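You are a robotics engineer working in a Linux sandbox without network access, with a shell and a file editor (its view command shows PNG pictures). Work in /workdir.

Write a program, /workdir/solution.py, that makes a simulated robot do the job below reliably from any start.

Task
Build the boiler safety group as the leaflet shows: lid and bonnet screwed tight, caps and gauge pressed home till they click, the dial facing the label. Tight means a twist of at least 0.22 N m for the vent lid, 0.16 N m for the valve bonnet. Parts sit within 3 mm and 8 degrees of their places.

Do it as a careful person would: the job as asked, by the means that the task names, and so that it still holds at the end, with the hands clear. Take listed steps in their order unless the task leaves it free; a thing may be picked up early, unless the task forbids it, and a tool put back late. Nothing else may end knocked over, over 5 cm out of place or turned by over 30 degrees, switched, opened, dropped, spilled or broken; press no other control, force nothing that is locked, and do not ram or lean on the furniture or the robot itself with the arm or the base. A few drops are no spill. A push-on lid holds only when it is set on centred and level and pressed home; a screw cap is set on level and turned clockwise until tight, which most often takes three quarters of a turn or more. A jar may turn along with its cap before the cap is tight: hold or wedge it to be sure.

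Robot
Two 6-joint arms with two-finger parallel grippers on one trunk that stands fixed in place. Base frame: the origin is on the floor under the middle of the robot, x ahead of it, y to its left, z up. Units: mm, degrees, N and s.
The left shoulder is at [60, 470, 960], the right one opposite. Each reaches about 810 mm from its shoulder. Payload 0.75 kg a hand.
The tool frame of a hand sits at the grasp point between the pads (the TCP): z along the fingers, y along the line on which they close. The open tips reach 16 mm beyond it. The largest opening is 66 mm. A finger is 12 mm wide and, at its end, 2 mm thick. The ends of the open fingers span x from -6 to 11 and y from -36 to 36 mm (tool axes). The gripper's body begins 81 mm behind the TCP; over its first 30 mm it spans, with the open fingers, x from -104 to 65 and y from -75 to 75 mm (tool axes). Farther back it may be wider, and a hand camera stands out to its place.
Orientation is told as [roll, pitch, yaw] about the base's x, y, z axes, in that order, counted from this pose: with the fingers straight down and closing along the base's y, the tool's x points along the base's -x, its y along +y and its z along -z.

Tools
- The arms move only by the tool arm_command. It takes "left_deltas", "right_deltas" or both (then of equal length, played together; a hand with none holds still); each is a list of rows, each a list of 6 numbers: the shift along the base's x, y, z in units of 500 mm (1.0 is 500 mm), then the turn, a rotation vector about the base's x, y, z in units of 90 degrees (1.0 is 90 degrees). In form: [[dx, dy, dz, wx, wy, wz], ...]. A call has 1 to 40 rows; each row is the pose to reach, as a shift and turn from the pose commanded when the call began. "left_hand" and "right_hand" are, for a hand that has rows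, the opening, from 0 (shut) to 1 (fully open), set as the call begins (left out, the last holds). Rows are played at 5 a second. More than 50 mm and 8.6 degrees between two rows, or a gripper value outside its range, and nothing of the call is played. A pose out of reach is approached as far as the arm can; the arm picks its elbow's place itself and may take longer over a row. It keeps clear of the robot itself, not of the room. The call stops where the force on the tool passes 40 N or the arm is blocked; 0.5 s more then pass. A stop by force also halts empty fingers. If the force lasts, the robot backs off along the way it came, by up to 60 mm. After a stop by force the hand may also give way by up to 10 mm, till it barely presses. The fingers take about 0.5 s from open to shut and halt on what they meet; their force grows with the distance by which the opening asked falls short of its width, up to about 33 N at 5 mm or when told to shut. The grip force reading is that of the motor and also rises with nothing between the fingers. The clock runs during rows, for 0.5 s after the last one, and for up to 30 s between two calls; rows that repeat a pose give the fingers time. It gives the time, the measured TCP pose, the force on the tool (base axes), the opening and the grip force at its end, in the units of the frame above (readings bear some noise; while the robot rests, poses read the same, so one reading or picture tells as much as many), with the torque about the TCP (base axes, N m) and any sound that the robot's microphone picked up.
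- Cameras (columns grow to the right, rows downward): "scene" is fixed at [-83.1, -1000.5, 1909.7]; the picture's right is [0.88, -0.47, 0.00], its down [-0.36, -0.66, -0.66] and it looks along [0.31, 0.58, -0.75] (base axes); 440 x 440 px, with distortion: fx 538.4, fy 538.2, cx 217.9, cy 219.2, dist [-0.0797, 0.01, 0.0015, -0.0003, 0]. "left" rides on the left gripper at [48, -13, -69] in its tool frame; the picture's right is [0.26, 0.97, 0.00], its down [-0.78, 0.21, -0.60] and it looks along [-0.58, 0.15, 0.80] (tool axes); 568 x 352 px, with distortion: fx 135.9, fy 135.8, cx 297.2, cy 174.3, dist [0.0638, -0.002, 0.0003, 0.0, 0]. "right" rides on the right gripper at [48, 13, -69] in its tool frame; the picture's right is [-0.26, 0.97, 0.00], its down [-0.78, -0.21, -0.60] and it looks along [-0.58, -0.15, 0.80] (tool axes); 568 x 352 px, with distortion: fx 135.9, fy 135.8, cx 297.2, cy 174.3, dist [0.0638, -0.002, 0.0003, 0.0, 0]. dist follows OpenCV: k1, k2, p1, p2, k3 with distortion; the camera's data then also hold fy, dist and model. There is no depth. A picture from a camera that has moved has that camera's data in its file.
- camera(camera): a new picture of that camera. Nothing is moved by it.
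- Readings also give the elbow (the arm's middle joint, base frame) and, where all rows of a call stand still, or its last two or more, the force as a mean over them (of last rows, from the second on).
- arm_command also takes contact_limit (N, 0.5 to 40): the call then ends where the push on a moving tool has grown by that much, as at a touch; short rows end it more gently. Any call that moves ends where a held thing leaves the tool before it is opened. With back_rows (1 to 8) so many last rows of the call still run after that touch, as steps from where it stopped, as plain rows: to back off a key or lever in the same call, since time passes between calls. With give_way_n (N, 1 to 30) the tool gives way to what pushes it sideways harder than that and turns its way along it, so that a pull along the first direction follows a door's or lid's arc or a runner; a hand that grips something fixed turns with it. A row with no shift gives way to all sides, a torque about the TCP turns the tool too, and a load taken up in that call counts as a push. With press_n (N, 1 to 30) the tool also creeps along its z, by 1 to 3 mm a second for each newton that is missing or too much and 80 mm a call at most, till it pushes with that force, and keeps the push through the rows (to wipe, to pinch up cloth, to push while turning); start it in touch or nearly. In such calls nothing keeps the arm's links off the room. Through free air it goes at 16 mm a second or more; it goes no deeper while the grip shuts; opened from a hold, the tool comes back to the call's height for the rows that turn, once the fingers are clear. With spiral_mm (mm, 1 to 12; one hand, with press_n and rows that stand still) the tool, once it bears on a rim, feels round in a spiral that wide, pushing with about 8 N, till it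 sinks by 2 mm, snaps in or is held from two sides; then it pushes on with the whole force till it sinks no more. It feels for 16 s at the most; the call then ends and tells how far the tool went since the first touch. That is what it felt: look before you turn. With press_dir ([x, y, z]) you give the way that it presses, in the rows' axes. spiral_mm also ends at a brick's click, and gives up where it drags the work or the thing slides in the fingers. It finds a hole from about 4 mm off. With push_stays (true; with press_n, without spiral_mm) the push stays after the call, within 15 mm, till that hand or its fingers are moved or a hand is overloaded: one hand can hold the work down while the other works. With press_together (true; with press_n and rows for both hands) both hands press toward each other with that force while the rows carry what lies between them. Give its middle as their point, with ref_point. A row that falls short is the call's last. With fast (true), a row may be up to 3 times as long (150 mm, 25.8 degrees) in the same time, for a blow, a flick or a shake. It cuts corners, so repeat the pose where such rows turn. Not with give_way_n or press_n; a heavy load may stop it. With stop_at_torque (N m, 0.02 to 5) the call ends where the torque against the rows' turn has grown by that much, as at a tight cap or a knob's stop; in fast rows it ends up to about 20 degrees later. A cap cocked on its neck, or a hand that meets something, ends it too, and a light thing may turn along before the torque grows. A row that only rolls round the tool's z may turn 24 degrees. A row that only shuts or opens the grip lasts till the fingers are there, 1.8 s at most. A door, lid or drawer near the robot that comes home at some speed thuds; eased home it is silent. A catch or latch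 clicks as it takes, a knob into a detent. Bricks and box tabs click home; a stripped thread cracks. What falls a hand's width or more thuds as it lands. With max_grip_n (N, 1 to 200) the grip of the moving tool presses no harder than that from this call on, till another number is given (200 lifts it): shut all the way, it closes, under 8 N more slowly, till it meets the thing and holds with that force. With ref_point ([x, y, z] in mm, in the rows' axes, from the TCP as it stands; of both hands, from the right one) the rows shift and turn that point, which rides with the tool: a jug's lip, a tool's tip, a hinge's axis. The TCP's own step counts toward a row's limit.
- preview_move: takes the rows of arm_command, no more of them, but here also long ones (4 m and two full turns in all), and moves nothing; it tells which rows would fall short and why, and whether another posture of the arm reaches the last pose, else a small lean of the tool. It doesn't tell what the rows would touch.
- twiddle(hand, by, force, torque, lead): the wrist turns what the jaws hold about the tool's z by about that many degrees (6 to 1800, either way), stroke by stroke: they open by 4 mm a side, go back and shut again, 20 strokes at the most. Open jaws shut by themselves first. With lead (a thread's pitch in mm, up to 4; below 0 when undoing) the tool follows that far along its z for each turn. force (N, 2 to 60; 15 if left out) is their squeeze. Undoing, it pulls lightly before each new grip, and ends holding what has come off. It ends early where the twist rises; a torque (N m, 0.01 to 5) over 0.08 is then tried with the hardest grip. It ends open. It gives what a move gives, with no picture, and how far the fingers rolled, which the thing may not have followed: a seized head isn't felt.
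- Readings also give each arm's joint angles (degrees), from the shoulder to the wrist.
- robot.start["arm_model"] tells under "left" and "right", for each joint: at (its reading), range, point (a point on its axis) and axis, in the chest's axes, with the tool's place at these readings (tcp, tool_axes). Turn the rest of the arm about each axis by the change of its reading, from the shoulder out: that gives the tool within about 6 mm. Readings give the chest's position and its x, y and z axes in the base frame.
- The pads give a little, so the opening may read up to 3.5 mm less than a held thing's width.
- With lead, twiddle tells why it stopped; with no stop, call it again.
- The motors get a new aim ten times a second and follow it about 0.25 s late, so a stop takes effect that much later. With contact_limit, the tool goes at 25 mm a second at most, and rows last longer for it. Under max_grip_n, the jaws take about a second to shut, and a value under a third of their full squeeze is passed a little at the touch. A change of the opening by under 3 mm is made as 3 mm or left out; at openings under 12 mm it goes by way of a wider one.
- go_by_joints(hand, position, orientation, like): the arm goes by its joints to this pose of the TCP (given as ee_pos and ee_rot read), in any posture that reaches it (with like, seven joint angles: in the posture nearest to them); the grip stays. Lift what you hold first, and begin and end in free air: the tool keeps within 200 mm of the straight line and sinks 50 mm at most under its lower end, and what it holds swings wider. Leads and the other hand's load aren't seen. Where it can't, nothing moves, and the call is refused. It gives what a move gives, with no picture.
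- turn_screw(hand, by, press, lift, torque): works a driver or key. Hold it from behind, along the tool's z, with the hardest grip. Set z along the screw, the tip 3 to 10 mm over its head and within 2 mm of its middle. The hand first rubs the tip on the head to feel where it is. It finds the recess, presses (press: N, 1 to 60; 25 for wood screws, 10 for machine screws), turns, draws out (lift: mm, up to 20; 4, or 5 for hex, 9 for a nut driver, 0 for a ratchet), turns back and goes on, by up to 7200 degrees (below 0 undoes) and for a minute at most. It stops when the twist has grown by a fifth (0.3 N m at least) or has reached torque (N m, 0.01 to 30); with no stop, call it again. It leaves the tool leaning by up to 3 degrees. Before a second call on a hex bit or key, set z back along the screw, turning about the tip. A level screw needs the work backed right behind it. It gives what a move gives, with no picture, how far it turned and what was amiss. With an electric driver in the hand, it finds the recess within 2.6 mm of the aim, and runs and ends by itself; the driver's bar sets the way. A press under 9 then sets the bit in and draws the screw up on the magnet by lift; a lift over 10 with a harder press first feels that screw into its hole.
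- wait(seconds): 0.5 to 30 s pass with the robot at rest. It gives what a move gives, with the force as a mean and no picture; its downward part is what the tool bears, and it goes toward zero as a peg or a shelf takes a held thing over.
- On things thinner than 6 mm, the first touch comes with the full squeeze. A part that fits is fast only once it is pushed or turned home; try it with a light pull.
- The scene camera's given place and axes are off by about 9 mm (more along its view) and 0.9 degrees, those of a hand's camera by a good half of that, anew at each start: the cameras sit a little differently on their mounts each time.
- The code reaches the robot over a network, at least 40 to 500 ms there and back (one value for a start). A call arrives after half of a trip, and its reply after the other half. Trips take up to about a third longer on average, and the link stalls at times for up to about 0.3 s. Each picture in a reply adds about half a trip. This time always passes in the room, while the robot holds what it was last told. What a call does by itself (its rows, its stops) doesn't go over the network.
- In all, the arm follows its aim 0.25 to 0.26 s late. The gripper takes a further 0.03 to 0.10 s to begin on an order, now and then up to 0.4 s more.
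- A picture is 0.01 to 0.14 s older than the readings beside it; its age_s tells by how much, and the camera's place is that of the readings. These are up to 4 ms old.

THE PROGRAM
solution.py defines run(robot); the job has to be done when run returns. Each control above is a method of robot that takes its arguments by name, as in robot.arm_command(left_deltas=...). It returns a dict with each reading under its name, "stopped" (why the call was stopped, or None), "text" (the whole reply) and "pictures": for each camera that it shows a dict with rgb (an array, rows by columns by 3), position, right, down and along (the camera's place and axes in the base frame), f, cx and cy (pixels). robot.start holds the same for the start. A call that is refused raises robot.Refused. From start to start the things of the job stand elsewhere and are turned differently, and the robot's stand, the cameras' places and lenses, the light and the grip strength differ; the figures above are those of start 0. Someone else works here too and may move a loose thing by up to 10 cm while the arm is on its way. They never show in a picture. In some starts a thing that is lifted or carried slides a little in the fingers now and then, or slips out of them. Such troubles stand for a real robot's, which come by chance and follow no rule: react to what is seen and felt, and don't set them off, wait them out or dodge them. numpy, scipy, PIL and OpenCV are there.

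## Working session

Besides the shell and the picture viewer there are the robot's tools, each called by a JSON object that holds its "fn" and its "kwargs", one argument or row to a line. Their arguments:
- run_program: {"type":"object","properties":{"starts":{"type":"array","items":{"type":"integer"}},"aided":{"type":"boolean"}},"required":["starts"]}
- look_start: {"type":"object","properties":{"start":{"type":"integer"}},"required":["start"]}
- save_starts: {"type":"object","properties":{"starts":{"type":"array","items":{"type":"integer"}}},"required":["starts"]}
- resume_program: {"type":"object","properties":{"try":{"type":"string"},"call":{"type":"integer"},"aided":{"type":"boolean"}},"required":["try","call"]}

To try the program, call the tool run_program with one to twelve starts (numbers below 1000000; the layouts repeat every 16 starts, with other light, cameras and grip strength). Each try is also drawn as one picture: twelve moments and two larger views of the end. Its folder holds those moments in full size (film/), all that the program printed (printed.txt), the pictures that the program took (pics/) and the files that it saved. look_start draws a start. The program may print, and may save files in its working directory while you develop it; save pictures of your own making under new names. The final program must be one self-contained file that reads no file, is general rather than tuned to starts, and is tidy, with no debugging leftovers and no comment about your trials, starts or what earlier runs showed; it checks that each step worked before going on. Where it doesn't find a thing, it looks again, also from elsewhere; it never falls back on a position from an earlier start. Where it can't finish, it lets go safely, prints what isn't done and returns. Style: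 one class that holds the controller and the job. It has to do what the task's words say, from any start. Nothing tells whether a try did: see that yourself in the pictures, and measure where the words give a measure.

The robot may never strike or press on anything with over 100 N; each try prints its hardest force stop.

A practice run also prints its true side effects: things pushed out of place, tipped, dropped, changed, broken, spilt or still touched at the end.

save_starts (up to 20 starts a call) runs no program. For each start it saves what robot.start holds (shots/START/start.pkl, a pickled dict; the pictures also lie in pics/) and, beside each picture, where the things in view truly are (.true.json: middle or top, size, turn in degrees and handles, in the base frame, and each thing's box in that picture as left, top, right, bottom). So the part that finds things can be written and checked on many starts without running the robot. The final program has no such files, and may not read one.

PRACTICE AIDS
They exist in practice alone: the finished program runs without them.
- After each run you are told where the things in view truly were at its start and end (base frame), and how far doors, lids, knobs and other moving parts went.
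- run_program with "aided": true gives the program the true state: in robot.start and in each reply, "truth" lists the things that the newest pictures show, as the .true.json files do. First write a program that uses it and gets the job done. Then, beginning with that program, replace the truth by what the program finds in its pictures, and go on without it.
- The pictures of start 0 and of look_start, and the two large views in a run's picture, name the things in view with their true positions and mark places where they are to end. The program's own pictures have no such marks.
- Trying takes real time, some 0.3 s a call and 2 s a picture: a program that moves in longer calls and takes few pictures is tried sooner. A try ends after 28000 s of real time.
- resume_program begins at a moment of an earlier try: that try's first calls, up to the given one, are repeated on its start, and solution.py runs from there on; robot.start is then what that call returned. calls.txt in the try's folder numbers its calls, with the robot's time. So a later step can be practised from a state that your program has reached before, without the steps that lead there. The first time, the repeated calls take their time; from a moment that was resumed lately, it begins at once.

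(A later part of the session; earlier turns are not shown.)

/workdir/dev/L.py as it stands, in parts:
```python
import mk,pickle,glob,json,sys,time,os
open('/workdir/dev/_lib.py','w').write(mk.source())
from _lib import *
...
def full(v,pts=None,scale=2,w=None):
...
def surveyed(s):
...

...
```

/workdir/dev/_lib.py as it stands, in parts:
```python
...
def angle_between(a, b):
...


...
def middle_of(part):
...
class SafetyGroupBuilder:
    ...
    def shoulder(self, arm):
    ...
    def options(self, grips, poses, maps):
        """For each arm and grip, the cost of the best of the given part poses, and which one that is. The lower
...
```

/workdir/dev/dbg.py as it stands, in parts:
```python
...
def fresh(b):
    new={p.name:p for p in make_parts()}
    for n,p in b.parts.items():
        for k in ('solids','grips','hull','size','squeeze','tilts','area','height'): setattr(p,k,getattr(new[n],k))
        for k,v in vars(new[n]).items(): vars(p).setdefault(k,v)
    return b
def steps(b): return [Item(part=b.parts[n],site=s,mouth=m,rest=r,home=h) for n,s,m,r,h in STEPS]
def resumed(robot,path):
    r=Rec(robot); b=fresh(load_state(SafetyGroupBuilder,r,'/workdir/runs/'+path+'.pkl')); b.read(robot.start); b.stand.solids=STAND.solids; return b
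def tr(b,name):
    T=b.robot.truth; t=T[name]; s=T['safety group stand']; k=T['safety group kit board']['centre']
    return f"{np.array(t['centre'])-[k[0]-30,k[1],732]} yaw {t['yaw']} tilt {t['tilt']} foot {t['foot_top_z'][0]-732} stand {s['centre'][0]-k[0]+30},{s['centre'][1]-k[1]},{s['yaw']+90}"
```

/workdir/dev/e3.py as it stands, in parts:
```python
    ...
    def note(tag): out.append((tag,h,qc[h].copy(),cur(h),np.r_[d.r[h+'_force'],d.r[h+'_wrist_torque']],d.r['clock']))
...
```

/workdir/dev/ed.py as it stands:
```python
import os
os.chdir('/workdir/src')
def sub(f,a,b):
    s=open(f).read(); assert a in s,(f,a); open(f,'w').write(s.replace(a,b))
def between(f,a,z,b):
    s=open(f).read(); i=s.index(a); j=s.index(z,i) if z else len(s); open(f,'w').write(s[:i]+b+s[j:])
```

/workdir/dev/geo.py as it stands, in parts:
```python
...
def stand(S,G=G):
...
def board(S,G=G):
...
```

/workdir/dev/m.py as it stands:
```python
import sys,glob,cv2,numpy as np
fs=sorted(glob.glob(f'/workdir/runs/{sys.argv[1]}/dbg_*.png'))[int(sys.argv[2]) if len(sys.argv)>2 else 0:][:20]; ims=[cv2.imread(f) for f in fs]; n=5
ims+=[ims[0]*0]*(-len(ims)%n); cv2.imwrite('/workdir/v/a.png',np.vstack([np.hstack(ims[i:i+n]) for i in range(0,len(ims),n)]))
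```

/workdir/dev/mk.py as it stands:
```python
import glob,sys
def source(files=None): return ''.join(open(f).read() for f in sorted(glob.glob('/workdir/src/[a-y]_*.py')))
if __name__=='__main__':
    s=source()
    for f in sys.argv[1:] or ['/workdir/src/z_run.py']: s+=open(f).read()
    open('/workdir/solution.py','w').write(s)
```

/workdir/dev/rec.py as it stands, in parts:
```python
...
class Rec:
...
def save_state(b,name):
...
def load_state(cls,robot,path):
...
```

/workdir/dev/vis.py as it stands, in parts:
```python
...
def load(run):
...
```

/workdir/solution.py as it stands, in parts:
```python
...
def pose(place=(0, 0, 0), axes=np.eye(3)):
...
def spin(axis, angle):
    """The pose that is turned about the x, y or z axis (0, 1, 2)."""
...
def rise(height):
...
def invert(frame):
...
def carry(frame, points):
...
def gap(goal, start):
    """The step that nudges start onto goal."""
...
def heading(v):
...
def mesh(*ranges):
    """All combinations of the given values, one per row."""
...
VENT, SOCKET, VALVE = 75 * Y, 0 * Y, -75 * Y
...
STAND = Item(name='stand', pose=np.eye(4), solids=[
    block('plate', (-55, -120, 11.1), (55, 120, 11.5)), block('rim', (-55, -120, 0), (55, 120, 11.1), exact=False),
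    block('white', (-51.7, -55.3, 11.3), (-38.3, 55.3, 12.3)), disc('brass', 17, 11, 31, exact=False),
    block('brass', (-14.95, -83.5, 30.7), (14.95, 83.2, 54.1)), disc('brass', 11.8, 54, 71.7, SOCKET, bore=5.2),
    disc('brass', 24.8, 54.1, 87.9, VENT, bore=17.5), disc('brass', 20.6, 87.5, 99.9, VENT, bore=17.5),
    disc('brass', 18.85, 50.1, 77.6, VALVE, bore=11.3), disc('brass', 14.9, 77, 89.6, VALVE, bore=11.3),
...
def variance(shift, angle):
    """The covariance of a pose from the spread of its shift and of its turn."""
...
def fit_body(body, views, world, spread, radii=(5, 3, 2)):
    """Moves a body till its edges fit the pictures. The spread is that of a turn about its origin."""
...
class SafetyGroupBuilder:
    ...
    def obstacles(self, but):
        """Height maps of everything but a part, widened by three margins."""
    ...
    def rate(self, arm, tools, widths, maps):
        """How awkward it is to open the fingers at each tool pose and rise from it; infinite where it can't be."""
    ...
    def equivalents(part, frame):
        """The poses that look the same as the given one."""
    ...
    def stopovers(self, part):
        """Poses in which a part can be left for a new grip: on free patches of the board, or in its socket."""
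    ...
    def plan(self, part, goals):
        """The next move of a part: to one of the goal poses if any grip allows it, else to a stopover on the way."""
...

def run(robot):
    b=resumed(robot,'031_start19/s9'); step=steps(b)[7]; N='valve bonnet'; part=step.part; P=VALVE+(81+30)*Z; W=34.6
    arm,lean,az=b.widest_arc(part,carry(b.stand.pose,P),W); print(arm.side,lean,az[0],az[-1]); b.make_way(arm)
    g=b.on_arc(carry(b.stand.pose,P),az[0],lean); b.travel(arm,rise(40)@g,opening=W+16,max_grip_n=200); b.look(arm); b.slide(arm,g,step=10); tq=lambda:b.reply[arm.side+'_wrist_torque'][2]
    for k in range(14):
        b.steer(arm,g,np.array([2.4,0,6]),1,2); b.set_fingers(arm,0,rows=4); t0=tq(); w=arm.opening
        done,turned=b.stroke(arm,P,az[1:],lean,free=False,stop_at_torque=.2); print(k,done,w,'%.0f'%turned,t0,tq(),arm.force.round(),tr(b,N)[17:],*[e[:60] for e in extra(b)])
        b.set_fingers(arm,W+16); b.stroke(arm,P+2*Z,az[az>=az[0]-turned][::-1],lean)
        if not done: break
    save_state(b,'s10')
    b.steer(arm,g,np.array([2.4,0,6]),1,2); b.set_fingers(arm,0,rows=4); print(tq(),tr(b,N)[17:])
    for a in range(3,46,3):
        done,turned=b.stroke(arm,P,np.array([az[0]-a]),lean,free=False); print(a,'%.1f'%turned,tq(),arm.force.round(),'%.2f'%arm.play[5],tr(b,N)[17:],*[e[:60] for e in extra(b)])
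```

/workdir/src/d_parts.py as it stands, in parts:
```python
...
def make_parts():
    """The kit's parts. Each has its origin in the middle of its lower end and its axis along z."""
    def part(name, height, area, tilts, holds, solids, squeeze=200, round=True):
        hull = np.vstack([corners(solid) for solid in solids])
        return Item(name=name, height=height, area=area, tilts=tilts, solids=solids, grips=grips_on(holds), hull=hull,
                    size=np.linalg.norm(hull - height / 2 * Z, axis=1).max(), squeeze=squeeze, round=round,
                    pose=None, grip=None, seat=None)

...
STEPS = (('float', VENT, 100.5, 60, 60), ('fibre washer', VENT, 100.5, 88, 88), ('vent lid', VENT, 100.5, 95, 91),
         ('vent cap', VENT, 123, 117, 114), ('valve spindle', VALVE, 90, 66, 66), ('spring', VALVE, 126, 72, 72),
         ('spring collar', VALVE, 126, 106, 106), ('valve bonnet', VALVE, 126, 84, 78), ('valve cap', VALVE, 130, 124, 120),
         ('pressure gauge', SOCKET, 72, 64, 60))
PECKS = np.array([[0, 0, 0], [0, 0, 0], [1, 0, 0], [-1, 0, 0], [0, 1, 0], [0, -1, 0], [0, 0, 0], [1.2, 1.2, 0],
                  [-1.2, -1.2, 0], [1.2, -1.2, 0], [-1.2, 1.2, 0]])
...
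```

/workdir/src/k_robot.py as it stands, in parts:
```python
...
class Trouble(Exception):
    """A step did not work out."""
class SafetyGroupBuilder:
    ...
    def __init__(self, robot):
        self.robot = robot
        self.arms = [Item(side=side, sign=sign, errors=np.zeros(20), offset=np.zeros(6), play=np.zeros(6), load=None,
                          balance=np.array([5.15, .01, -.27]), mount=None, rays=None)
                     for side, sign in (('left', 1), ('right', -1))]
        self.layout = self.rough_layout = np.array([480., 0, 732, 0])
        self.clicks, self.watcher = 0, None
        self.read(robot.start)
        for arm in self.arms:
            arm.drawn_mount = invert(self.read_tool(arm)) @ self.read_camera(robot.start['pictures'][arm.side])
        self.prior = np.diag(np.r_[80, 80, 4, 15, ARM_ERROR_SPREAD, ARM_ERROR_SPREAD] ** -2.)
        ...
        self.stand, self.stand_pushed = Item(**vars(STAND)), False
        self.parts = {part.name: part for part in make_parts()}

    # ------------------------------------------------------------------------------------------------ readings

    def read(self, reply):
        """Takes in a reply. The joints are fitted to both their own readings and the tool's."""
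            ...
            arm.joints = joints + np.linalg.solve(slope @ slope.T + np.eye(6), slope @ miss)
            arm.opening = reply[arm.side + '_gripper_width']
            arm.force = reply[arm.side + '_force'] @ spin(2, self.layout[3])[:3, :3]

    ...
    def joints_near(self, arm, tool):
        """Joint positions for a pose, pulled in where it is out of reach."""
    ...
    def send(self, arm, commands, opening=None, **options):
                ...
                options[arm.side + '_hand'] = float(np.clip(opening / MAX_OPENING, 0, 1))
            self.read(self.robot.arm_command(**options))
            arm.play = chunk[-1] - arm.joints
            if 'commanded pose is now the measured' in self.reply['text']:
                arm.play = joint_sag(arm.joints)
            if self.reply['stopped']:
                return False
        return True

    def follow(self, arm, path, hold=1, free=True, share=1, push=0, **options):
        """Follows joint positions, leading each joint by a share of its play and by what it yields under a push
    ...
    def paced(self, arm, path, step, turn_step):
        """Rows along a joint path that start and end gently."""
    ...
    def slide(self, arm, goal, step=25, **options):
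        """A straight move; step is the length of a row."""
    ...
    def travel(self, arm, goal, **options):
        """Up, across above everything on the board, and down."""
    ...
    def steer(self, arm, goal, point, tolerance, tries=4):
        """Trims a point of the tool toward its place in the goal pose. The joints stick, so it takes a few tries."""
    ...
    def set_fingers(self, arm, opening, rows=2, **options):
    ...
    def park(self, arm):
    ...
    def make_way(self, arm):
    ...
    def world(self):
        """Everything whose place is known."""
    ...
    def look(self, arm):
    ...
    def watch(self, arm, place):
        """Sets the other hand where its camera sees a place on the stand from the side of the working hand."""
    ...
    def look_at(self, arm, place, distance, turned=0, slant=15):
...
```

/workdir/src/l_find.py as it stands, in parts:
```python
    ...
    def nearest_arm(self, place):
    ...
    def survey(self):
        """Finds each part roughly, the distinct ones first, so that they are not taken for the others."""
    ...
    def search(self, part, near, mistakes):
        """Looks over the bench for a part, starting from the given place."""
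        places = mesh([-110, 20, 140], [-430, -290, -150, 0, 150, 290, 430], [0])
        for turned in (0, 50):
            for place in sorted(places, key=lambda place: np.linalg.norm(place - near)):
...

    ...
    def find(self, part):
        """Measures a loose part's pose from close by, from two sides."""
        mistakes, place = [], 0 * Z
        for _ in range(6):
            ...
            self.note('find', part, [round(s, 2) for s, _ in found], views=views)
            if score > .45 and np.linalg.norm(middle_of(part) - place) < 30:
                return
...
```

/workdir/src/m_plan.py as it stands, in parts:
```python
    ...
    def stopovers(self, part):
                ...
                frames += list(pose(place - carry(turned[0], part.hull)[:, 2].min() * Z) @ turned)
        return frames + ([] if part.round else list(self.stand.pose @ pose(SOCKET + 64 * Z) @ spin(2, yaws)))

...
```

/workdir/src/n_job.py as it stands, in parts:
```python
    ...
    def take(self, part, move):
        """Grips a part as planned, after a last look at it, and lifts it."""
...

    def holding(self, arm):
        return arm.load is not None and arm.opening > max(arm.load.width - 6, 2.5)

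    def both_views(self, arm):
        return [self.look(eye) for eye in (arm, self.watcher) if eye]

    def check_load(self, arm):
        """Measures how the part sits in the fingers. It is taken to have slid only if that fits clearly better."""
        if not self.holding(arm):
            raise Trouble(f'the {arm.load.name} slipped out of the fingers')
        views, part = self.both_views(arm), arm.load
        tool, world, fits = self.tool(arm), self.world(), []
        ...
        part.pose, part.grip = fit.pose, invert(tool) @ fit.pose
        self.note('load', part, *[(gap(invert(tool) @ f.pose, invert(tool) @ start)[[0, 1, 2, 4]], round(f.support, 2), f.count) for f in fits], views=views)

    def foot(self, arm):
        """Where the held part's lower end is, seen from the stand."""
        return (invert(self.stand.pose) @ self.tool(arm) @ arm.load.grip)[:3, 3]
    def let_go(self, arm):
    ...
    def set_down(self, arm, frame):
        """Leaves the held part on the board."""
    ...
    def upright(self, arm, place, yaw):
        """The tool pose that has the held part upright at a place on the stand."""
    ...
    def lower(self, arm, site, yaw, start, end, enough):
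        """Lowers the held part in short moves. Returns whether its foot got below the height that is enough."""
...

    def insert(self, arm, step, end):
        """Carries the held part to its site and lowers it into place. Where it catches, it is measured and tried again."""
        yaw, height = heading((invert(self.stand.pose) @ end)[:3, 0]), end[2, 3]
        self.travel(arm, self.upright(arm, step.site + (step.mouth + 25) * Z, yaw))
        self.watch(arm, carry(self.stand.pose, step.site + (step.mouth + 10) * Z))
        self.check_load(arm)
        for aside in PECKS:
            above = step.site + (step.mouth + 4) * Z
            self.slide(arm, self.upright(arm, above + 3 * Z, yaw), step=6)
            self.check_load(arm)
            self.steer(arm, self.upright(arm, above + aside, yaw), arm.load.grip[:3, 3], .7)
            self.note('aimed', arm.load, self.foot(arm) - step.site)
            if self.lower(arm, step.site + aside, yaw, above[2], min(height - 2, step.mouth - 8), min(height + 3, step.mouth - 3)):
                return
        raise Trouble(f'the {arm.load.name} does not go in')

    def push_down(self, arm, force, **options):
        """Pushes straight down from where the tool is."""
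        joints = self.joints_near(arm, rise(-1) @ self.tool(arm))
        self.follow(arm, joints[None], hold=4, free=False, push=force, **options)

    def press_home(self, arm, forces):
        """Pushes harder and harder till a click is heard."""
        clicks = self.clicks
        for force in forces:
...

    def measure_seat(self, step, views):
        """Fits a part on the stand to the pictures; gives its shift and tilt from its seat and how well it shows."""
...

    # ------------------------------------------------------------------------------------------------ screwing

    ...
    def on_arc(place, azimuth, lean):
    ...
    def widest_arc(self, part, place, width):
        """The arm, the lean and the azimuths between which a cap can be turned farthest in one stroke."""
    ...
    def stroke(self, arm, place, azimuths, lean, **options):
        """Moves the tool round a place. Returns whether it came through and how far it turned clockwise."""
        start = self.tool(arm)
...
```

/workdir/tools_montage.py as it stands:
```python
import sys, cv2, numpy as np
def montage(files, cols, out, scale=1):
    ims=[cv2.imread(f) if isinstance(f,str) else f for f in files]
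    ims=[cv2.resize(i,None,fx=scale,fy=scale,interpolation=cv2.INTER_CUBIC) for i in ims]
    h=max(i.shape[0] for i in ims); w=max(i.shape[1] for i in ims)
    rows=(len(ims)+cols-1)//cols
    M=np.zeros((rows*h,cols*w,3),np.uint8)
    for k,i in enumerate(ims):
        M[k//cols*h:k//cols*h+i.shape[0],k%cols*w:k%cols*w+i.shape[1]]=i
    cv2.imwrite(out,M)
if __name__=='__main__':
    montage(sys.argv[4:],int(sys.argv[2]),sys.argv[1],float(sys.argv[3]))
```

```bash
cd /workdir/dev; cat > e_.py <<'E'
from ed import *
sub('d_parts.py',"pose=None, grip=None, seat=None)","waist=(holds[0][0][2, 3], holds[0][1]), pose=None, grip=None, seat=None, lost_at=0 * Z)")
sub('d_parts.py',"('valve bonnet', VALVE, 126, 84, 78)","('valve bonnet', VALVE, 126, 83, 78)")
sub('d_parts.py',"PECKS = np","TWISTS = {'vent lid': .22, 'valve bonnet': .16}\nPUSH_FITS = ('vent cap', 'valve cap', 'pressure gauge')\nPECKS = np")
sub('k_robot.py',"""        self.parts = {part.name: part for part in make_parts()}
""","""        self.parts = {part.name: part for part in make_parts()}
        self.steps = [Item(part=self.parts[name], site=site, mouth=mouth, rest=rest, home=home, twist=TWISTS.get(name),
                           pushed=name in PUSH_FITS, reached=False, clicked=False, turned=0, done=False)
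                      for name, site, mouth, rest, home in STEPS]
""")
sub('k_robot.py',"""            arm.opening = reply[arm.side + '_gripper_width']
""","""            arm.opening, arm.twist = reply[arm.side + '_gripper_width'], reply[arm.side + '_wrist_torque'][2]
""")
sub('k_robot.py',"""            self.read(self.robot.arm_command(**options))
""","""            try:
                self.read(self.robot.arm_command(**options))
            except self.robot.Refused as refusal:
                raise Trouble(f'a move was refused: {refusal}') from None
""")
sub('k_robot.py',"""            if self.reply['stopped']:
                return False
""","""            if arm.load and arm.opening < 2.5:
                raise Trouble(f'the {arm.load.name} slipped out of the fingers')
            if self.reply['stopped']:
                return False
""")
sub('l_find.py',"mistakes, place = [], 0 * Z","mistakes, place = [], part.lost_at")
sub('l_find.py',"""        places = mesh([-110, 20, 140], [-430, -290, -150, 0, 150, 290, 430], [0])
""","""        places = np.vstack([near * [1, 1, 0], mesh([-110, 20, 140], [-430, -290, -150, 0, 150, 290, 430], [0])])
""")
sub('l_find.py',"if score > .45 and","if score > .38 and")
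between('n_job.py','    def holding','    def both_views','')
between('n_job.py','    def check_load','        views, part','''    def check_load(self, arm):
        """Measures how the part sits in the fingers, and tells how well it shows. It is taken to have slid only if
        that fits clearly better."""
''')
sub('n_job.py',"""for f in fits], views=views)

    def foot""","""for f in fits], views=views)
        return fit.support

    def foot""")
between('n_job.py','    def insert','    def push_down','''    def insert(self, arm, step, end):
        """Carries the held part to its site and lowers it into place. Where it catches, it is measured and tried again."""
        part, yaw, height = arm.load, heading((invert(self.stand.pose) @ end)[:3, 0]), end[2, 3]
        above, planned = step.site + (step.mouth + 5) * Z, part.grip
        self.travel(arm, self.upright(arm, above + 20 * Z, yaw))
        self.watch(arm, carry(self.stand.pose, above + 5 * Z))
        self.check_load(arm)
        step.reached = True
        for aside in PECKS:
            self.slide(arm, self.upright(arm, above + 3 * Z, yaw), step=6)
            self.check_load(arm)
            slid = abs(gap(part.grip, planned))
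            if (slid[3:].max() > 8 or slid[:3].max() > 6) and not self.has_room(arm, self.upright(arm, step.site + height * Z, yaw)):
                raise Trouble(f'the {part.name} has slid in the fingers')
            self.steer(arm, self.upright(arm, above + aside, yaw), part.grip[:3, 3], .7)
            self.note('aimed', arm.load, self.foot(arm) - step.site)
            if self.lower(arm, step.site + aside, yaw, above[2], min(height - 2, step.mouth - 8), min(height + 3, step.mouth - 3)):
                return
        raise Trouble(f'the {part.name} does not go in')

    def has_room(self, arm, tool):
        return np.isfinite(self.rate(arm, rise(2) @ tool[None], np.array([arm.load.width]), self.obstacles(arm.load))[0])

''')
between('n_job.py','    def press_home','    def measure_seat','''    def press_home(self, arm, clicks):
        """Pushes harder and harder till one click more than the given number has been heard."""
        for force in (6, 10, 14, 18, 23, 28, 34):
            if self.clicks > clicks:
                break
            self.push_down(arm, force)
            self.note('press', arm.load, force, self.foot(arm), arm.force.round(), self.clicks - clicks)
        self.follow(arm, arm.joints[None], free=False)
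        self.stand_pushed = True
        return self.clicks > clicks

''')
between('n_job.py','    def measure_seat','    # -----------------------------------------------------------------------------------------------','''    def is_seated(self, step, views, height):
        """Fits a part on the stand to the pictures, and tells whether it sits at its site with its foot that low."""
        part, seat, fits = step.part, pose(step.site + height * Z), []
        part.seat = None
        for lift in (0, 4, 8, 12):
            part.pose = self.stand.pose @ rise(lift) @ seat
            fits.append(fit_body(part, views, self.world(), variance([.7, .7, 3], [2.5, 2.5, 5]), (4, 3, 2, 2)))
        fit = max(fits, key=lambda fit: fit.support)
        part.pose, miss = fit.pose, gap(invert(self.stand.pose) @ fit.pose, seat)
        self.note('seat', part, *[(f.pose[2, 3].round(1), round(f.support, 2), f.count) for f in fits], miss, views=views)
        if fit.support > .25 and np.hypot(*miss[:2]) < 4 and miss[2] < 2.8 and np.linalg.norm(miss[3:]) < 7:
            part.seat = seat
        return part.seat is not None

    def inspect(self, step):
        """Pictures of a site from two sides."""
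        place = carry(self.stand.pose, step.site + (step.home + step.part.height - 10) * Z)
        return [self.look_at(self.nearest_arm(place), place, 150, turned, 50) for turned in (-40, 40)]

''')
open('n_job.py','a').write('''
    def tighten(self, arm, place, azimuths, lean, twist):
        """Turns in small steps till the twist is well past what is asked, or the fingers slide under more than that."""
        felt = []
        for azimuth in azimuths[1:10, None]:
            self.stroke(arm, place, azimuth, lean, free=False)
            felt.append(arm.twist)
            if arm.twist > 2 * twist + .1:
                break
        self.note('tighten', None, felt)
        return max(felt) > 2 * twist + .1 or np.median(felt[-4:]) > twist + .12

    def screw(self, step):
        """Turns a cap clockwise, stroke by stroke, till it is tight."""
        part, (height, width) = step.part, step.part.waist
        place, opening, stiff = step.site + (step.home + height + 2) * Z, width + 16, False
        arm, lean, azimuths = self.widest_arc(part, carry(self.stand.pose, place), width)

        def start():
            return self.on_arc(carry(self.stand.pose, place), azimuths[0], lean)
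        self.make_way(arm)
        self.travel(arm, rise(40) @ start(), opening=opening, max_grip_n=200)
        self.look(arm)
        if not self.slide(arm, start(), step=10, contact_limit=20):
            raise Trouble(f'the hand met something on its way to the {part.name}')
        for _ in range(8 + 300 // len(azimuths)):
            self.steer(arm, start(), np.array([2.4, 0, 6]), 1, 2)
            self.set_fingers(arm, 0, rows=4)
            if not -5 < arm.opening - width < 3:
                raise Trouble(f'the fingers missed the {part.name}')
            before, tight = self.tool(arm), False
            if stiff:
                stiff, tight = False, self.tighten(arm, place, azimuths, lean, step.twist)
            else:
                stiff = not self.stroke(arm, place, azimuths[1:], lean, free=False, stop_at_torque=.2)
            turned = -gap(self.tool(arm), before)[5]
            step.turned += turned
            self.note('stroke', part, arm.side, lean, turned, step.turned, arm.twist, arm.force.round(), stiff, tight)
            self.set_fingers(arm, opening)
            if tight:
                self.slide(arm, rise(40) @ self.tool(arm), step=12)
                self.stand_pushed = True
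                return
            self.stroke(arm, place + 2 * Z, azimuths[azimuths >= min(azimuths[0] - turned, azimuths[0])][::-1], lean)
        raise Trouble(f'the {part.name} does not get tight')

    # ------------------------------------------------------------------------------------------------- the job

    def goals(self, step):
        """The poses in which a part may be let go at its site. One that only lies there may drop the last bit."""
        heights = np.arange(step.rest, max(step.mouth - 11, step.rest) + 1, 4)[:5 if step.rest == step.home else 1]
        height, yaw = mesh(heights, np.arange(0, 360 if step.part.round else 1, 10)).T
        return self.stand.pose @ pose(step.site + height[:, None] * Z) @ spin(2, yaw)

    def fetch(self, step):
        """Gets a part into a hand, in a grip that suits its site, by way of stopovers if need be."""
        for _ in range(5):
            self.find(step.part)
            move = self.plan(step.part, self.goals(step))
            self.take(step.part, move)
            if move.final:
                return move
            if move.end[2, 3] > step.home:
                self.insert(move.arm, step, move.end)
                self.let_go(move.arm)
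            else:
                self.set_down(move.arm, move.end)
        raise Trouble(f'the {step.part.name} can not be turned the right way')

    def set_on(self, step):
        """Sets a part on its site, presses it home if it is a push fit, and gives pictures of it."""
        move = self.fetch(step)
        clicks = self.clicks
        self.insert(move.arm, step, move.end)
        step.clicked = step.pushed and self.press_home(move.arm, clicks)
        self.let_go(move.arm)
        if step.pushed and not step.clicked:
            raise Trouble(f'the {step.part.name} did not click')
        return self.both_views(move.arm) if self.watcher else self.inspect(step)

    def fit(self, step):
        """Does one step of the leaflet, or what is left of it."""
        name, height = step.part.name, step.rest if step.twist else step.home
        placed = step.clicked if step.pushed else step.reached
        if not (placed and self.is_seated(step, self.inspect(step), height)):
            if not self.is_seated(step, self.set_on(step), height):
                raise Trouble(f'the {name} does not sit right')
        if step.twist:
            self.screw(step)
            if not self.is_seated(step, self.inspect(step), step.home):
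                raise Trouble(f'the {name} is not screwed down')
        step.done = True

    def put_away(self, arm):
        """Leaves the held part on a free patch of the board."""
        part = arm.load
        poses = np.concatenate([self.equivalents(part, frame) for frame in self.stopovers(part)])
        poses = poses[poses[:, 2, 3] < 40]
        maps, widths = self.obstacles(part), np.full(len(poses), part.width)
        for drop in range(0, 40, 4):
            cost = self.rate(arm, rise(drop) @ poses @ invert(part.grip), widths, maps)
            if np.isfinite(cost.min()):
                break
        self.set_down(arm, poses[cost.argmin()])

    def free_hands(self):
        """Empties both hands after a trouble and takes them clear of the work."""
        self.stand_pushed = True
        for arm in self.arms:
            tool = self.tool(arm)
            if arm.load and arm.opening < 2.5:
                part, arm.load = arm.load, None
                part.lost_at, part.pose, part.grip = tool[:3, 3], None, None
            if not arm.load:
                self.set_fingers(arm, arm.opening + 10)
            if tool[2, 3] < 180:
                self.slide(arm, rise(30) @ tool, step=10)
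        for arm in self.arms:
            if arm.load:
                self.make_way(arm)
                self.put_away(arm)

    def attempt(self, work, tries):
        """Tries a piece of work till it succeeds, freeing the hands after each trouble."""
        for count in range(tries):
            try:
                if count:
                    self.free_hands()
                work()
                return True
            except Trouble as trouble:
                print(f'Trouble: {trouble}.')
                self.note('TROUBLE', None, str(trouble))
        return False

    def finish(self):
        self.free_hands()
        for arm in self.arms:
            self.park(arm)

    def build(self):
        if self.attempt(self.find_bearings, 2):
            self.survey()
            for step in self.steps:
                if not self.attempt(lambda: self.fit(step), 7):
                    break
        self.attempt(self.finish, 3)
        left = [step.part.name for step in self.steps if not step.done]
        print('Not fitted: ' + ', '.join(left) + '.' if left else 'The safety group is built.')
''')
between('n_job.py','        """Moves the tool round a place','    def tighten','''        """Moves the tool round a place. Returns whether it came through."""
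        path = self.joints_near(arm, self.on_arc(carry(self.stand.pose, place), azimuths, lean))
        return self.follow(arm, self.paced(arm, path, 20, 6), **options)

''')
open('z_run.py','w').write('''

def run(robot):
    SafetyGroupBuilder(robot).build()
''')
os.chdir('/workdir/dev')
between('dbg.py','def steps(b)','def tr(','''def resumed(robot,path):
    r=Rec(robot); b=fresh(load_state(SafetyGroupBuilder,r,'/workdir/runs/'+path+'.pkl')); b.read(robot.start); b.stand.solids=STAND.solids
    new=[Item(part=b.parts[n],site=s,mouth=m,rest=r,home=h,twist=TWISTS.get(n),pushed=n in PUSH_FITS) for n,s,m,r,h in STEPS]
    old=getattr(b,'steps',[Item(reached=False,clicked=False,turned=0,done=False) for _ in new]); b.steps=[Item(**dict(vars(o),**vars(n))) for o,n in zip(old,new)]
    return b
''')
sub('dbg.py',"'area','height')","'area','height','waist')")
E
python e_.py; cat > y5.py <<'E'

def run(robot):
    b=resumed(robot,'033_start19/s10'); st=b.steps; arm=b.arms[1]; b.slide(arm,rise(40)@b.tool(arm),step=12)
    st[7].reached=True; b.attempt(lambda:b.fit(st[7]),1); save_state(b,'s8')
    b.attempt(lambda:b.fit(st[8]),2); save_state(b,'s9')
    b.attempt(lambda:b.fit(st[9]),2); save_state(b,'s10')
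E
python mk.py rec.py dbg.py y5.py; python -c "import ast;ast.parse(open('/workdir/solution.py').read())"
```

```text
(no output)
```

{"fn": "resume_program", "kwargs": {
  "try": "033_start19",
  "call": 243,
  "aided": true
}}

```text
start 19: the program ran to its end; ended at 842 s after 141 calls; force stops 0; side effects: none; picture: runs/034_start19/film.png
truly, at the start (base frame, mm): float middle [498.0, 466.0, 744.0], turned -93.0 degrees; fibre washer middle [383.0, 360.0, 741.0], turned -90.0 degrees; valve spindle middle [344.0, -176.0, 762.0], turned -107.0 degrees; spring middle [348.0, -13.0, 749.0], turned -90.0 degrees; spring collar middle [313.0, -115.0, 736.0], turned 55.0 degrees; vent lid middle [578.0, 158.0, 748.0], turned 161.0 degrees; vent cap middle [494.0, 268.0, 739.0], turned 46.0 degrees; valve bonnet middle [558.0, 54.0, 750.0], turned 93.0 degrees; valve cap middle [444.0, -173.0, 741.0], turned -72.0 degrees; pressure gauge middle [565.0, 411.0, 744.0], turned 113.0 degrees; safety group stand middle [423.0, 70.0, 782.0], turned -90.0 degrees; safety group kit board middle [453.0, 70.0, 735.0], turned -90.0 degrees; leaflet middle [730.0, 132.0, 853.0], turned -89.0 degrees
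truly, at the end (base frame, mm): float middle [498.0, 466.0, 744.0], turned -93.0 degrees; fibre washer middle [383.0, 360.0, 741.0], turned -90.0 degrees; vent lid middle [578.0, 159.0, 748.0], turned 161.0 degrees; vent cap middle [494.0, 268.0, 739.0], turned 46.0 degrees; valve bonnet middle [424.0, -5.0, 836.0], turned 173.0 degrees; valve cap middle [424.0, -5.0, 862.0], turned 88.0 degrees; pressure gauge middle [424.0, 70.0, 828.0], turned -88.0 degrees; safety group stand middle [424.0, 70.0, 782.0], turned -90.0 degrees; safety group kit board middle [453.0, 70.0, 735.0], turned -90.0 degrees; leaflet middle [730.0, 132.0, 853.0], turned -89.0 degrees
STATE s8 call 272 t 610.6
STATE s9 call 305 t 673.7
STATE s10 call 384 t 840.7
```

```bash
cd /workdir/dev; cut -c1-230 ../runs/034_start19/notes.txt; python m.py 034_start19 0; ls ../runs/034_start19/dbg* | wc -l
```

```text
248 568 seat bonnet (78.8 0.66 229) (78.9 0.67 229) (83.2 0.32 240) (89.9 0.24 242) [0.6 -0.3 -4.1 0.3 -0.3 -0.0]  |T [0.0 -75.0 104.0] err [0.6 -0.3 0.8] foot 78.0 tilt 0/0
255 581 stroke bonnet right 15 1.839 1.839 -0.22 [-4.0 -3.0 -5.0] True False  |T [1.0 -75.0 104.0] err [-1.0 0.0 5.0] foot 78.0 tilt 0/0 stopped in row 3 (right hand): the torque grew by the amount asked; the commanded pose is now
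266 599 tighten  (0.2 0.24 0.27 0.33 0.36 0.63) 
266 599 stroke bonnet right 15 26.65 28.49 0.63 [7.0 6.0 0.0] False True  |T [1.0 -75.0 104.0] err [-1.0 0.0 5.0] foot 78.0 tilt 0/0
272 611 seat bonnet (78.5 0.65 230) (78.6 0.65 230) (78.6 0.65 230) (78.6 0.57 238) [0.5 -0.1 0.5 0.2 -0.5 -0.0]  |T [1.0 -75.0 104.0] err [-0.1 -0.2 0.4] foot 78.0 tilt 0/1
276 620 find cap (0.7 0.7 0.53)  |T [21.0 -243.0 9.0] err [0.5 -0.2 0.1] foot 0.0 tilt 0/0
278 628 take cap right w 30.2 cost 3 lean 15 True score 0.76 [-0.6 -0.4 -0.1]  |T [21.0 -243.0 9.0] err [-0.1 -0.5 0.0] foot 0.0 tilt 0/0
284 639 shut cap [0.9 0.7 0.8] [-0.8 -1.0 0.4] 28.9  |T [21.0 -244.0 10.0] err [-0.1 0.5 -1.0] foot 0.0 tilt 0/0
289 650 load cap ([-2.1 -0.1 -0.9 -2.1] 0.69 79) ([-2.4 -0.1 -1.0 -5.1] 0.68 84)  |T [-1.0 -74.0 160.0] err [0.2 -0.3 1.4] foot 151.0 tilt 1/2
292 654 load cap ([-0.0 0.1 0.4 0.4] 0.89 82) ([0.1 0.1 0.3 1.5] 0.89 85)  |T [2.0 -76.0 147.0] err [-0.8 -0.0 0.5] foot 137.0 tilt 3/0
296 661 aimed cap [-0.8 -0.6 131.0]  |T [0.0 -76.0 139.0] err [-0.4 0.3 1.0] foot 129.0 tilt 3/0
297 662 lower cap 128.5 [0.1 -0.6 130.2] [0.0 1.0 2.0]  |T [1.0 -76.0 139.0] err [-0.5 0.3 0.2] foot 129.0 tilt 2/0
298 664 lower cap 122 [0.1 0.6 123.6] [1.0 1.0 2.0]  |T [1.0 -75.0 132.0] err [-0.6 0.5 0.6] foot 122.0 tilt 2/0
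299 666 press cap 6 [0.1 -74.5 121.8] [2.0 2.0 10.0] 0  |T [1.0 -75.0 130.0] err [-0.6 0.3 0.8] foot 121.0 tilt 2/1
300 668 press cap 10 [0.2 -74.5 121.1] [-0.0 1.0 14.0] 1  |T [1.0 -75.0 130.0] err [-0.5 0.3 0.1] foot 121.0 tilt 0/1 heard: snap
305 674 seat cap (121.4 0.83 134) (121.4 0.84 134) (121.5 0.84 134) (121.6 0.84 134) [0.2 0.0 1.6 0.1 -0.2 0.0]  |T [1.0 -75.0 130.0] err [-0.2 0.1 0.6] foot 121.0 tilt 0/0
310 687 find gauge (0.71 0.71 0.58 0.22)  |T [142.0 341.0 12.0] err [0.5 5.6 0.0] foot 0.0 tilt 90/90
312 694 take gauge left w 49.6 cost 64 lean 10 False score 0.71 [0.1 -0.2 0.1]  |T [142.0 341.0 12.0] err [0.6 5.5 0.1] foot 0.0 tilt 90/90
316 703 shut gauge [1.0 -0.6 0.2] [-0.2 0.2 -0.4] 48.8  |T [142.0 340.0 12.0] err [0.6 6.5 0.1] foot 0.0 tilt 90/90
319 709 load gauge ([0.3 -0.0 0.7 -0.1] 0.63 175) ([0.3 0.1 1.4 -0.5] 0.63 175)  |T [60.0 291.0 38.0] err [0.3 1.3 0.3] foot 26.0 tilt 90/90
327 728 find gauge (0.7 0.7 0.57 0.25)  |T [61.0 290.0 12.0] err [0.0 0.7 -0.3] foot 0.0 tilt 90/90
329 739 take gauge left w 49.6 cost 38 lean 35 False score 0.82 [0.2 0.1 0.2]  |T [61.0 290.0 12.0] err [0.2 0.9 0.3] foot 0.0 tilt 90/90
332 747 shut gauge [-0.2 0.7 1.0] [1.8 -0.3 0.3] 48.8  |T [63.0 290.0 12.0] err [-1.8 0.9 0.3] foot 0.0 tilt 90/90
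337 759 load gauge ([1.4 -0.2 0.8 -0.4] 0.43 206) ([1.4 -0.2 1.0 -0.6] 0.44 206)  |T [-3.0 -1.0 133.0] err [-0.7 0.2 0.9] foot 96.0 tilt 1/1
340 762 load gauge ([0.0 -0.1 -0.1 0.1] 0.42 175) ([0.0 -0.1 -0.1 0.1] 0.42 175)  |T [-1.0 0.0 117.0] err [-1.4 0.4 1.5] foot 81.0 tilt 1/0
343 768 aimed gauge [-0.6 0.3 76.6]  |T [-2.0 1.0 114.0] err [0.8 -1.1 -0.7] foot 77.0 tilt 1/1
344 770 lower gauge 69.5 [1.5 0.4 70.0] [-4.0 1.0 3.0]  |T [0.0 0.0 107.0] err [0.9 -0.4 -0.3] foot 70.0 tilt 1/0
345 772 lower gauge 62 [1.6 -0.3 62.3] [1.0 -1.0 2.0]  |T [0.0 -1.0 100.0] err [1.0 -0.3 -1.0] foot 63.0 tilt 1/0
352 786 find gauge (0.5 -0.06 -0.08 -0.07)  |T [1.0 0.0 97.0] err [-0.6 -0.6 -0.2] foot 60.0 tilt 0/1
354 791 take gauge left w 23.6 cost 0 lean 11 True score 0.62 [-0.1 -1.0 -0.7]  |T [1.0 0.0 97.0] err [-0.3 -0.9 -0.9] foot 60.0 tilt 0/2
361 804 shut gauge [-0.3 -0.7 0.2] [0.5 1.1 0.1] 22.8  |T [1.0 0.0 97.0] err [-0.3 -0.9 -0.9] foot 60.0 tilt 1/2
366 813 load gauge ([-0.0 -0.8 -1.2 -1.1] 0.59 238) ([-0.2 -0.9 -1.3 -1.3] 0.59 238)  |T [0.0 1.0 137.0] err [-1.1 0.0 0.7] foot 100.0 tilt 2/1
369 817 load gauge ([0.3 -0.4 -0.3 0.1] 0.56 208) ([0.3 -0.4 -0.3 0.1] 0.56 208)  |T [-1.0 0.0 115.0] err [-0.6 0.6 1.2] foot 78.0 tilt 2/0
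373 824 aimed gauge [0.2 -0.3 75.7]  |T [0.0 -1.0 112.0] err [0.4 1.0 0.5] foot 75.0 tilt 2/0
374 826 lower gauge 69.5 [-0.8 0.9 71.4] [-3.0 4.0 2.0]  |T [-1.0 0.0 107.0] err [0.4 1.0 1.2] foot 70.0 tilt 2/0
375 828 lower gauge 62 [0.2 0.0 64.2] [-1.0 3.0 1.0]  |T [0.0 -1.0 100.0] err [0.5 1.1 1.0] foot 63.0 tilt 2/0
376 830 press gauge 6 [0.2 0.3 61.7] [2.0 -3.0 3.0] 0  |T [0.0 -1.0 98.0] err [0.4 1.3 0.4] foot 60.0 tilt 2/0
377 832 press gauge 10 [0.5 0.1 60.4] [1.0 -2.0 11.0] 0  |T [0.0 0.0 97.0] err [0.7 0.2 0.2] foot 59.0 tilt 2/0
378 834 press gauge 14 [0.6 0.1 59.9] [0.0 -1.0 17.0] 0  |T [0.0 0.0 96.0] err [0.7 0.2 0.7] foot 59.0 tilt 2/0
379 836 press gauge 18 [1.5 0.1 59.3] [4.0 -4.0 22.0] 1  |T [0.0 0.0 96.0] err [1.4 0.3 0.0] foot 59.0 tilt 1/0 heard: snap
384 841 seat gauge (59 0.51 218) (59.2 0.5 217) (59.5 0.51 217) (59.4 0.5 217) [-1.2 -0.3 -1.0 -0.0 2.0 0.7]  |T [1.0 0.0 96.0] err [-0.1 -0.0 -0.1] foot 59.0 tilt 0/2
33
```

```bash
cd /workdir/dev; cat > e_.py <<'E'
from ed import *
sub('d_parts.py',"('valve cap', VALVE, 130, 124, 120)","('valve cap', VALVE, 130, 122.5, 120.7)")
sub('d_parts.py',"SOCKET, 72, 64, 60)","SOCKET, 72, 62, 59)")
sub('d_parts.py',"VENT, 123, 117, 114)","VENT, 123, 116, 114)")
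sub('m_plan.py',"SOCKET + 64 * Z","SOCKET + 62 * Z")
E
python e_.py; cat t.py; python - <<'E'
import json,glob
for s in range(16):
    T={}
    for f in glob.glob(f'/workdir/shots/{s}/pics/*.true.json'):
        for t in json.load(open(f)): T[t['name']]=t
    k=T['safety group stand']['centre']; print(s,k[:2],*[f"{n.split()[-1]}{[round(T[n]['centre'][i]-[k[0],k[1],732][i]) for i in range(3)]} y{T[n]['yaw']:.0f} t{T[n]['tilt']}" for n in ('pressure gauge','valve bonnet') if n in T])
E
```

```text
from L import *
for s in map(int,sys.argv[1:]):
    b=surveyed(s)
    for n in ('valve bonnet','pressure gauge'):
        p=b.parts[n]; maps=b.obstacles(p); c,f=b.options(p.grips,b.equivalents(p,p.pose),maps); ok=np.isfinite(c); c=c+p.grips.cost
        k,g=np.unravel_index(c.argmin(),c.shape); T=b.equivalents(p,p.pose)[f[k,g]]@invert(p.grips.pose[g])
        print(s,n[-6:],'mid',middle_of(p).round(),'r %.0f'%min(np.linalg.norm((middle_of(p)-b.shoulder(a))[:2]) for a in b.arms),'axis %.0f'%heading(p.pose[:3,2]),'ok',ok.sum(1),'min %.0f'%c.min(),'w',p.grips.width[g],'lean %.0f roll %.2f'%(angle_between(T[:3,2],-Z),T[2,1]),b.joints_at(b.arms[k],T).round(),flush=True)Traceback (most recent call last):
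  File "<stdin>", line 5, in <module>
TypeError: string indices must be integers, not 'str'
```

```bash
cd /workdir/dev; cat > t.py <<'E'
from L import *
for s in map(int,sys.argv[1:]):
    b=surveyed(s); b.steps=[Item(part=b.parts[n],site=si,mouth=m,rest=r,home=h,twist=TWISTS.get(n),pushed=n in PUSH_FITS) for n,si,m,r,h in STEPS]
    out=f'{s} stand {b.layout[:2].round()} '
    for st in b.steps:
        p=st.part; n=p.name
        if p.pose is None: out+=f'{n[-6:]}:? '
        else:
            t0=time.time()
            try: m=b.plan(p,b.goals(st)); out+=f'{n[-6:]}:{m.cost:.0f}{"" if m.final else "*"} '
            except Trouble:
                maps=b.obstacles(p); c,f=b.options(p.grips,b.equivalents(p,p.pose),maps)
                out+=f'\n   {n[-6:]}:FAIL pick {np.isfinite(c).sum(1)} mid {middle_of(p).round()} r %.0f axis %.0f/%.0f\n'%(min(np.linalg.norm((middle_of(p)-b.shoulder(a))[:2]) for a in b.arms),heading(p.pose[:3,2]),angle_between(p.pose[:3,2],Z))
        p.seat=pose(st.site+st.home*Z)
        if st.twist:
            try: a,l,az=b.widest_arc(p,st.site+(st.home+p.waist[0]+2)*Z,p.waist[1]); out+=f'({a.side[0]} {l} {5*len(az)}) '
            except Trouble: out+='(NOARC) '
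    print(out,flush=True)
E
(time python t.py 0 1 2 3 4 5 6 7 > o1.txt 2>&1) 2>&1 | grep real & sleep 1; python t.py 8 9 10 11 12 13 14 15 > o2.txt 2>&1; wait; cat o1.txt o2.txt
```

```text
real	1m3.203s
0 stand [475. -24.] float:5 
   washer:FAIL pick [75  0] mid [-40. 292.   8.] r 423 axis 0/0
nt lid:2 (l 15 145) nt cap:11 pindle:0 spring:7 collar:7 bonnet:14 (r 10 145) ve cap:2  gauge:114* 
1 stand [520. -32.] float:6 
   washer:FAIL pick [75  0] mid [-39. 293.   8.] r 474 axis 0/0
nt lid:5 (l 35 130) nt cap:19 pindle:0 spring:7 collar:7 bonnet:37 (r 15 145) ve cap:3  gauge:95* 
2 stand [476. 117.] float:5 
   washer:FAIL pick [85  0] mid [-39. 291.  10.] r 382 axis 0/0
nt lid:2 (l 0 145) nt cap:7 pindle:3 spring:10 collar:10 bonnet:15 (l 15 145) ve cap:6  gauge:45* 
3 stand [428.  72.] float:5 
   washer:FAIL pick [0 0] mid [-38. 288.   2.] r 348 axis 0/0
nt lid:2 (l 0 145) nt cap:7 pindle:0 spring:7 collar:7 bonnet:18 (r 15 145) ve cap:3  gauge:65* 
4 stand [478.  22.] float:5 
   washer:FAIL pick [92  0] mid [-40. 290.  10.] r 409 axis 0/0
nt lid:2 (l 10 145) nt cap:8 pindle:0 spring:10 collar:7 bonnet:17 (r 15 145) ve cap:3 
    gauge:FAIL pick [0 0] mid [105.  54.  12.] r 654 axis 160/90

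5 stand [479.  21.] float:5 
   washer:FAIL pick [92  0] mid [-41. 292.  10.] r 414 axis 0/0
nt lid:4 (l 10 145) nt cap:24 pindle:0 spring:7 collar:7 bonnet:18 (r 15 145) ve cap:3  gauge:97* 
Traceback (most recent call last):
  File "/workdir/dev/t.py", line 3, in <module>
    b=surveyed(s); b.steps=[Item(part=b.parts[n],site=si,mouth=m,rest=r,home=h,twist=TWISTS.get(n),pushed=n in PUSH_FITS) for n,si,m,r,h in STEPS]
  File "/workdir/dev/L.py", line 42, in surveyed
    b=state(f'02{6 if s in (2,3,7,11,12) else 2}_start{s}/s1'); b.stand=Item(**vars(STAND)); b.parts={p.name:p for p in make_parts()}; b.views=[]
  File "/workdir/dev/L.py", line 38, in state
    return load_state(SafetyGroupBuilder,Dummy(),'/workdir/runs/'+path+'.pkl')
  File "<string>", line 39, in load_state
FileNotFoundError: [Errno 2] No such file or directory: '/workdir/runs/022_start6/s1.pkl'
8 stand [472. 119.] float:15 
   washer:FAIL pick [85  0] mid [-40. 291.  10.] r 379 axis 0/0
nt lid:2 (l 0 145) nt cap:21 pindle:0 spring:10 collar:11 
   bonnet:FAIL pick [0 0] mid [ 215. -332.    6.] r 675 axis -70/93
(l 15 145) ve cap:6  gauge:1 
9 stand [428.  70.] float:5 
   washer:FAIL pick [86  0] mid [-39. 291.  10.] r 349 axis 0/0
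nt lid:2 (l 0 145) nt cap:7 pindle:0 spring:8 collar:8 bonnet:12 (r 15 145) ve cap:3  gauge:84* 
10 stand [525. 121.] float:5 
   washer:FAIL pick [85  0] mid [-40. 291.  10.] r 430 axis 0/0
nt lid:4 (l 5 145) nt cap:7 pindle:1 spring:12 collar:12 bonnet:45 (l 35 130) ve cap:8  gauge:79* 
11 stand [576.  22.] float:6 
   washer:FAIL pick [72  0] mid [-40. 292.   8.] r 503 axis 0/0
nt lid:5 (l 30 115) nt cap:10 pindle:3 spring:10 collar:10 bonnet:57* (r 45 115) ve cap:7  gauge:85* 
12 stand [578.  13.] float:? 
   washer:FAIL pick [111   0] mid [-41. 287.  14.] r 509 axis 0/0
nt lid:4 (l 35 115) nt cap:20 pindle:3 spring:? collar:17 bonnet:110* (r 35 100) ve cap:6  gauge:134* 
13 stand [525.  72.] float:15 
   washer:FAIL pick [70  0] mid [-40. 292.   8.] r 433 axis 0/0
nt lid:20 (l 10 145) nt cap:8 pindle:3 spring:10 collar:9 bonnet:60* (r 45 115) ve cap:6 
    gauge:FAIL pick [0 0] mid [ 88. -53.  15.] r 711 axis -0/90

14 stand [475.  67.] float:18 
   washer:FAIL pick [70  0] mid [-38. 292.   8.] r 395 axis 0/0
nt lid:2 (l 0 145) nt cap:8 pindle:1 spring:8 collar:8 bonnet:69* (r 30 130) ve cap:9 
    gauge:FAIL pick [28  0] mid [100. 153.   9.] r 574 axis 0/90

15 stand [530. -36.] float:6 
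   washer:FAIL pick [97  0] mid [-41. 291.  10.] r 483 axis 0/0
nt lid:5 (l 30 115) nt cap:10 pindle:0 spring:7 collar:? bonnet:24 (r 15 145) ve cap:3 
    gauge:FAIL pick [0 0] mid [146. 161.  12.] r 709 axis -120/90
```

```bash
cd /workdir/dev; cat > q2.py <<'E'
import json,glob
def truth(s):
    T={}
    for f in glob.glob(f'/workdir/shots/{s}/pics/*.true.json'):
        d=json.load(open(f)); d=d if isinstance(d,list) else [v for v in d.values() if isinstance(v,list)][0]
        for t in d: T[t['name']]=t
    return T
if __name__=='__main__':
  print(truth(8)['leaflet'], truth(8)['pressure gauge'])
  for s in range(16):
    T=truth(s); k=T['safety group stand']['centre']; print(s,k[:2],*[f"{n.split()[-1]}{[round(T[n]['centre'][i]-[k[0],k[1],732][i]) for i in range(3)]} y{T[n]['yaw']:.0f} t{T[n].get('tilt')}" for n in ('pressure gauge','valve bonnet','leaflet') if n in T])
E
python q2.py; python - <<'E'
import cv2,numpy as np
ims=[cv2.resize(cv2.imread(f'/workdir/shots/{s}/pics/000_scene.png'),(480,480),interpolation=cv2.INTER_CUBIC) for s in (4,7,8,13,14,15)]
cv2.imwrite('/workdir/v/a.png',np.vstack([np.hstack(ims[:3]),np.hstack(ims[3:])]))
E
```

```text
Traceback (most recent call last):
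  File "/workdir/dev/q2.py", line 9, in <module>
    print(truth(8)['leaflet'], truth(8)['pressure gauge'])
          ~~~~~~~~^^^^^^^^^^^
KeyError: 'leaflet'
```

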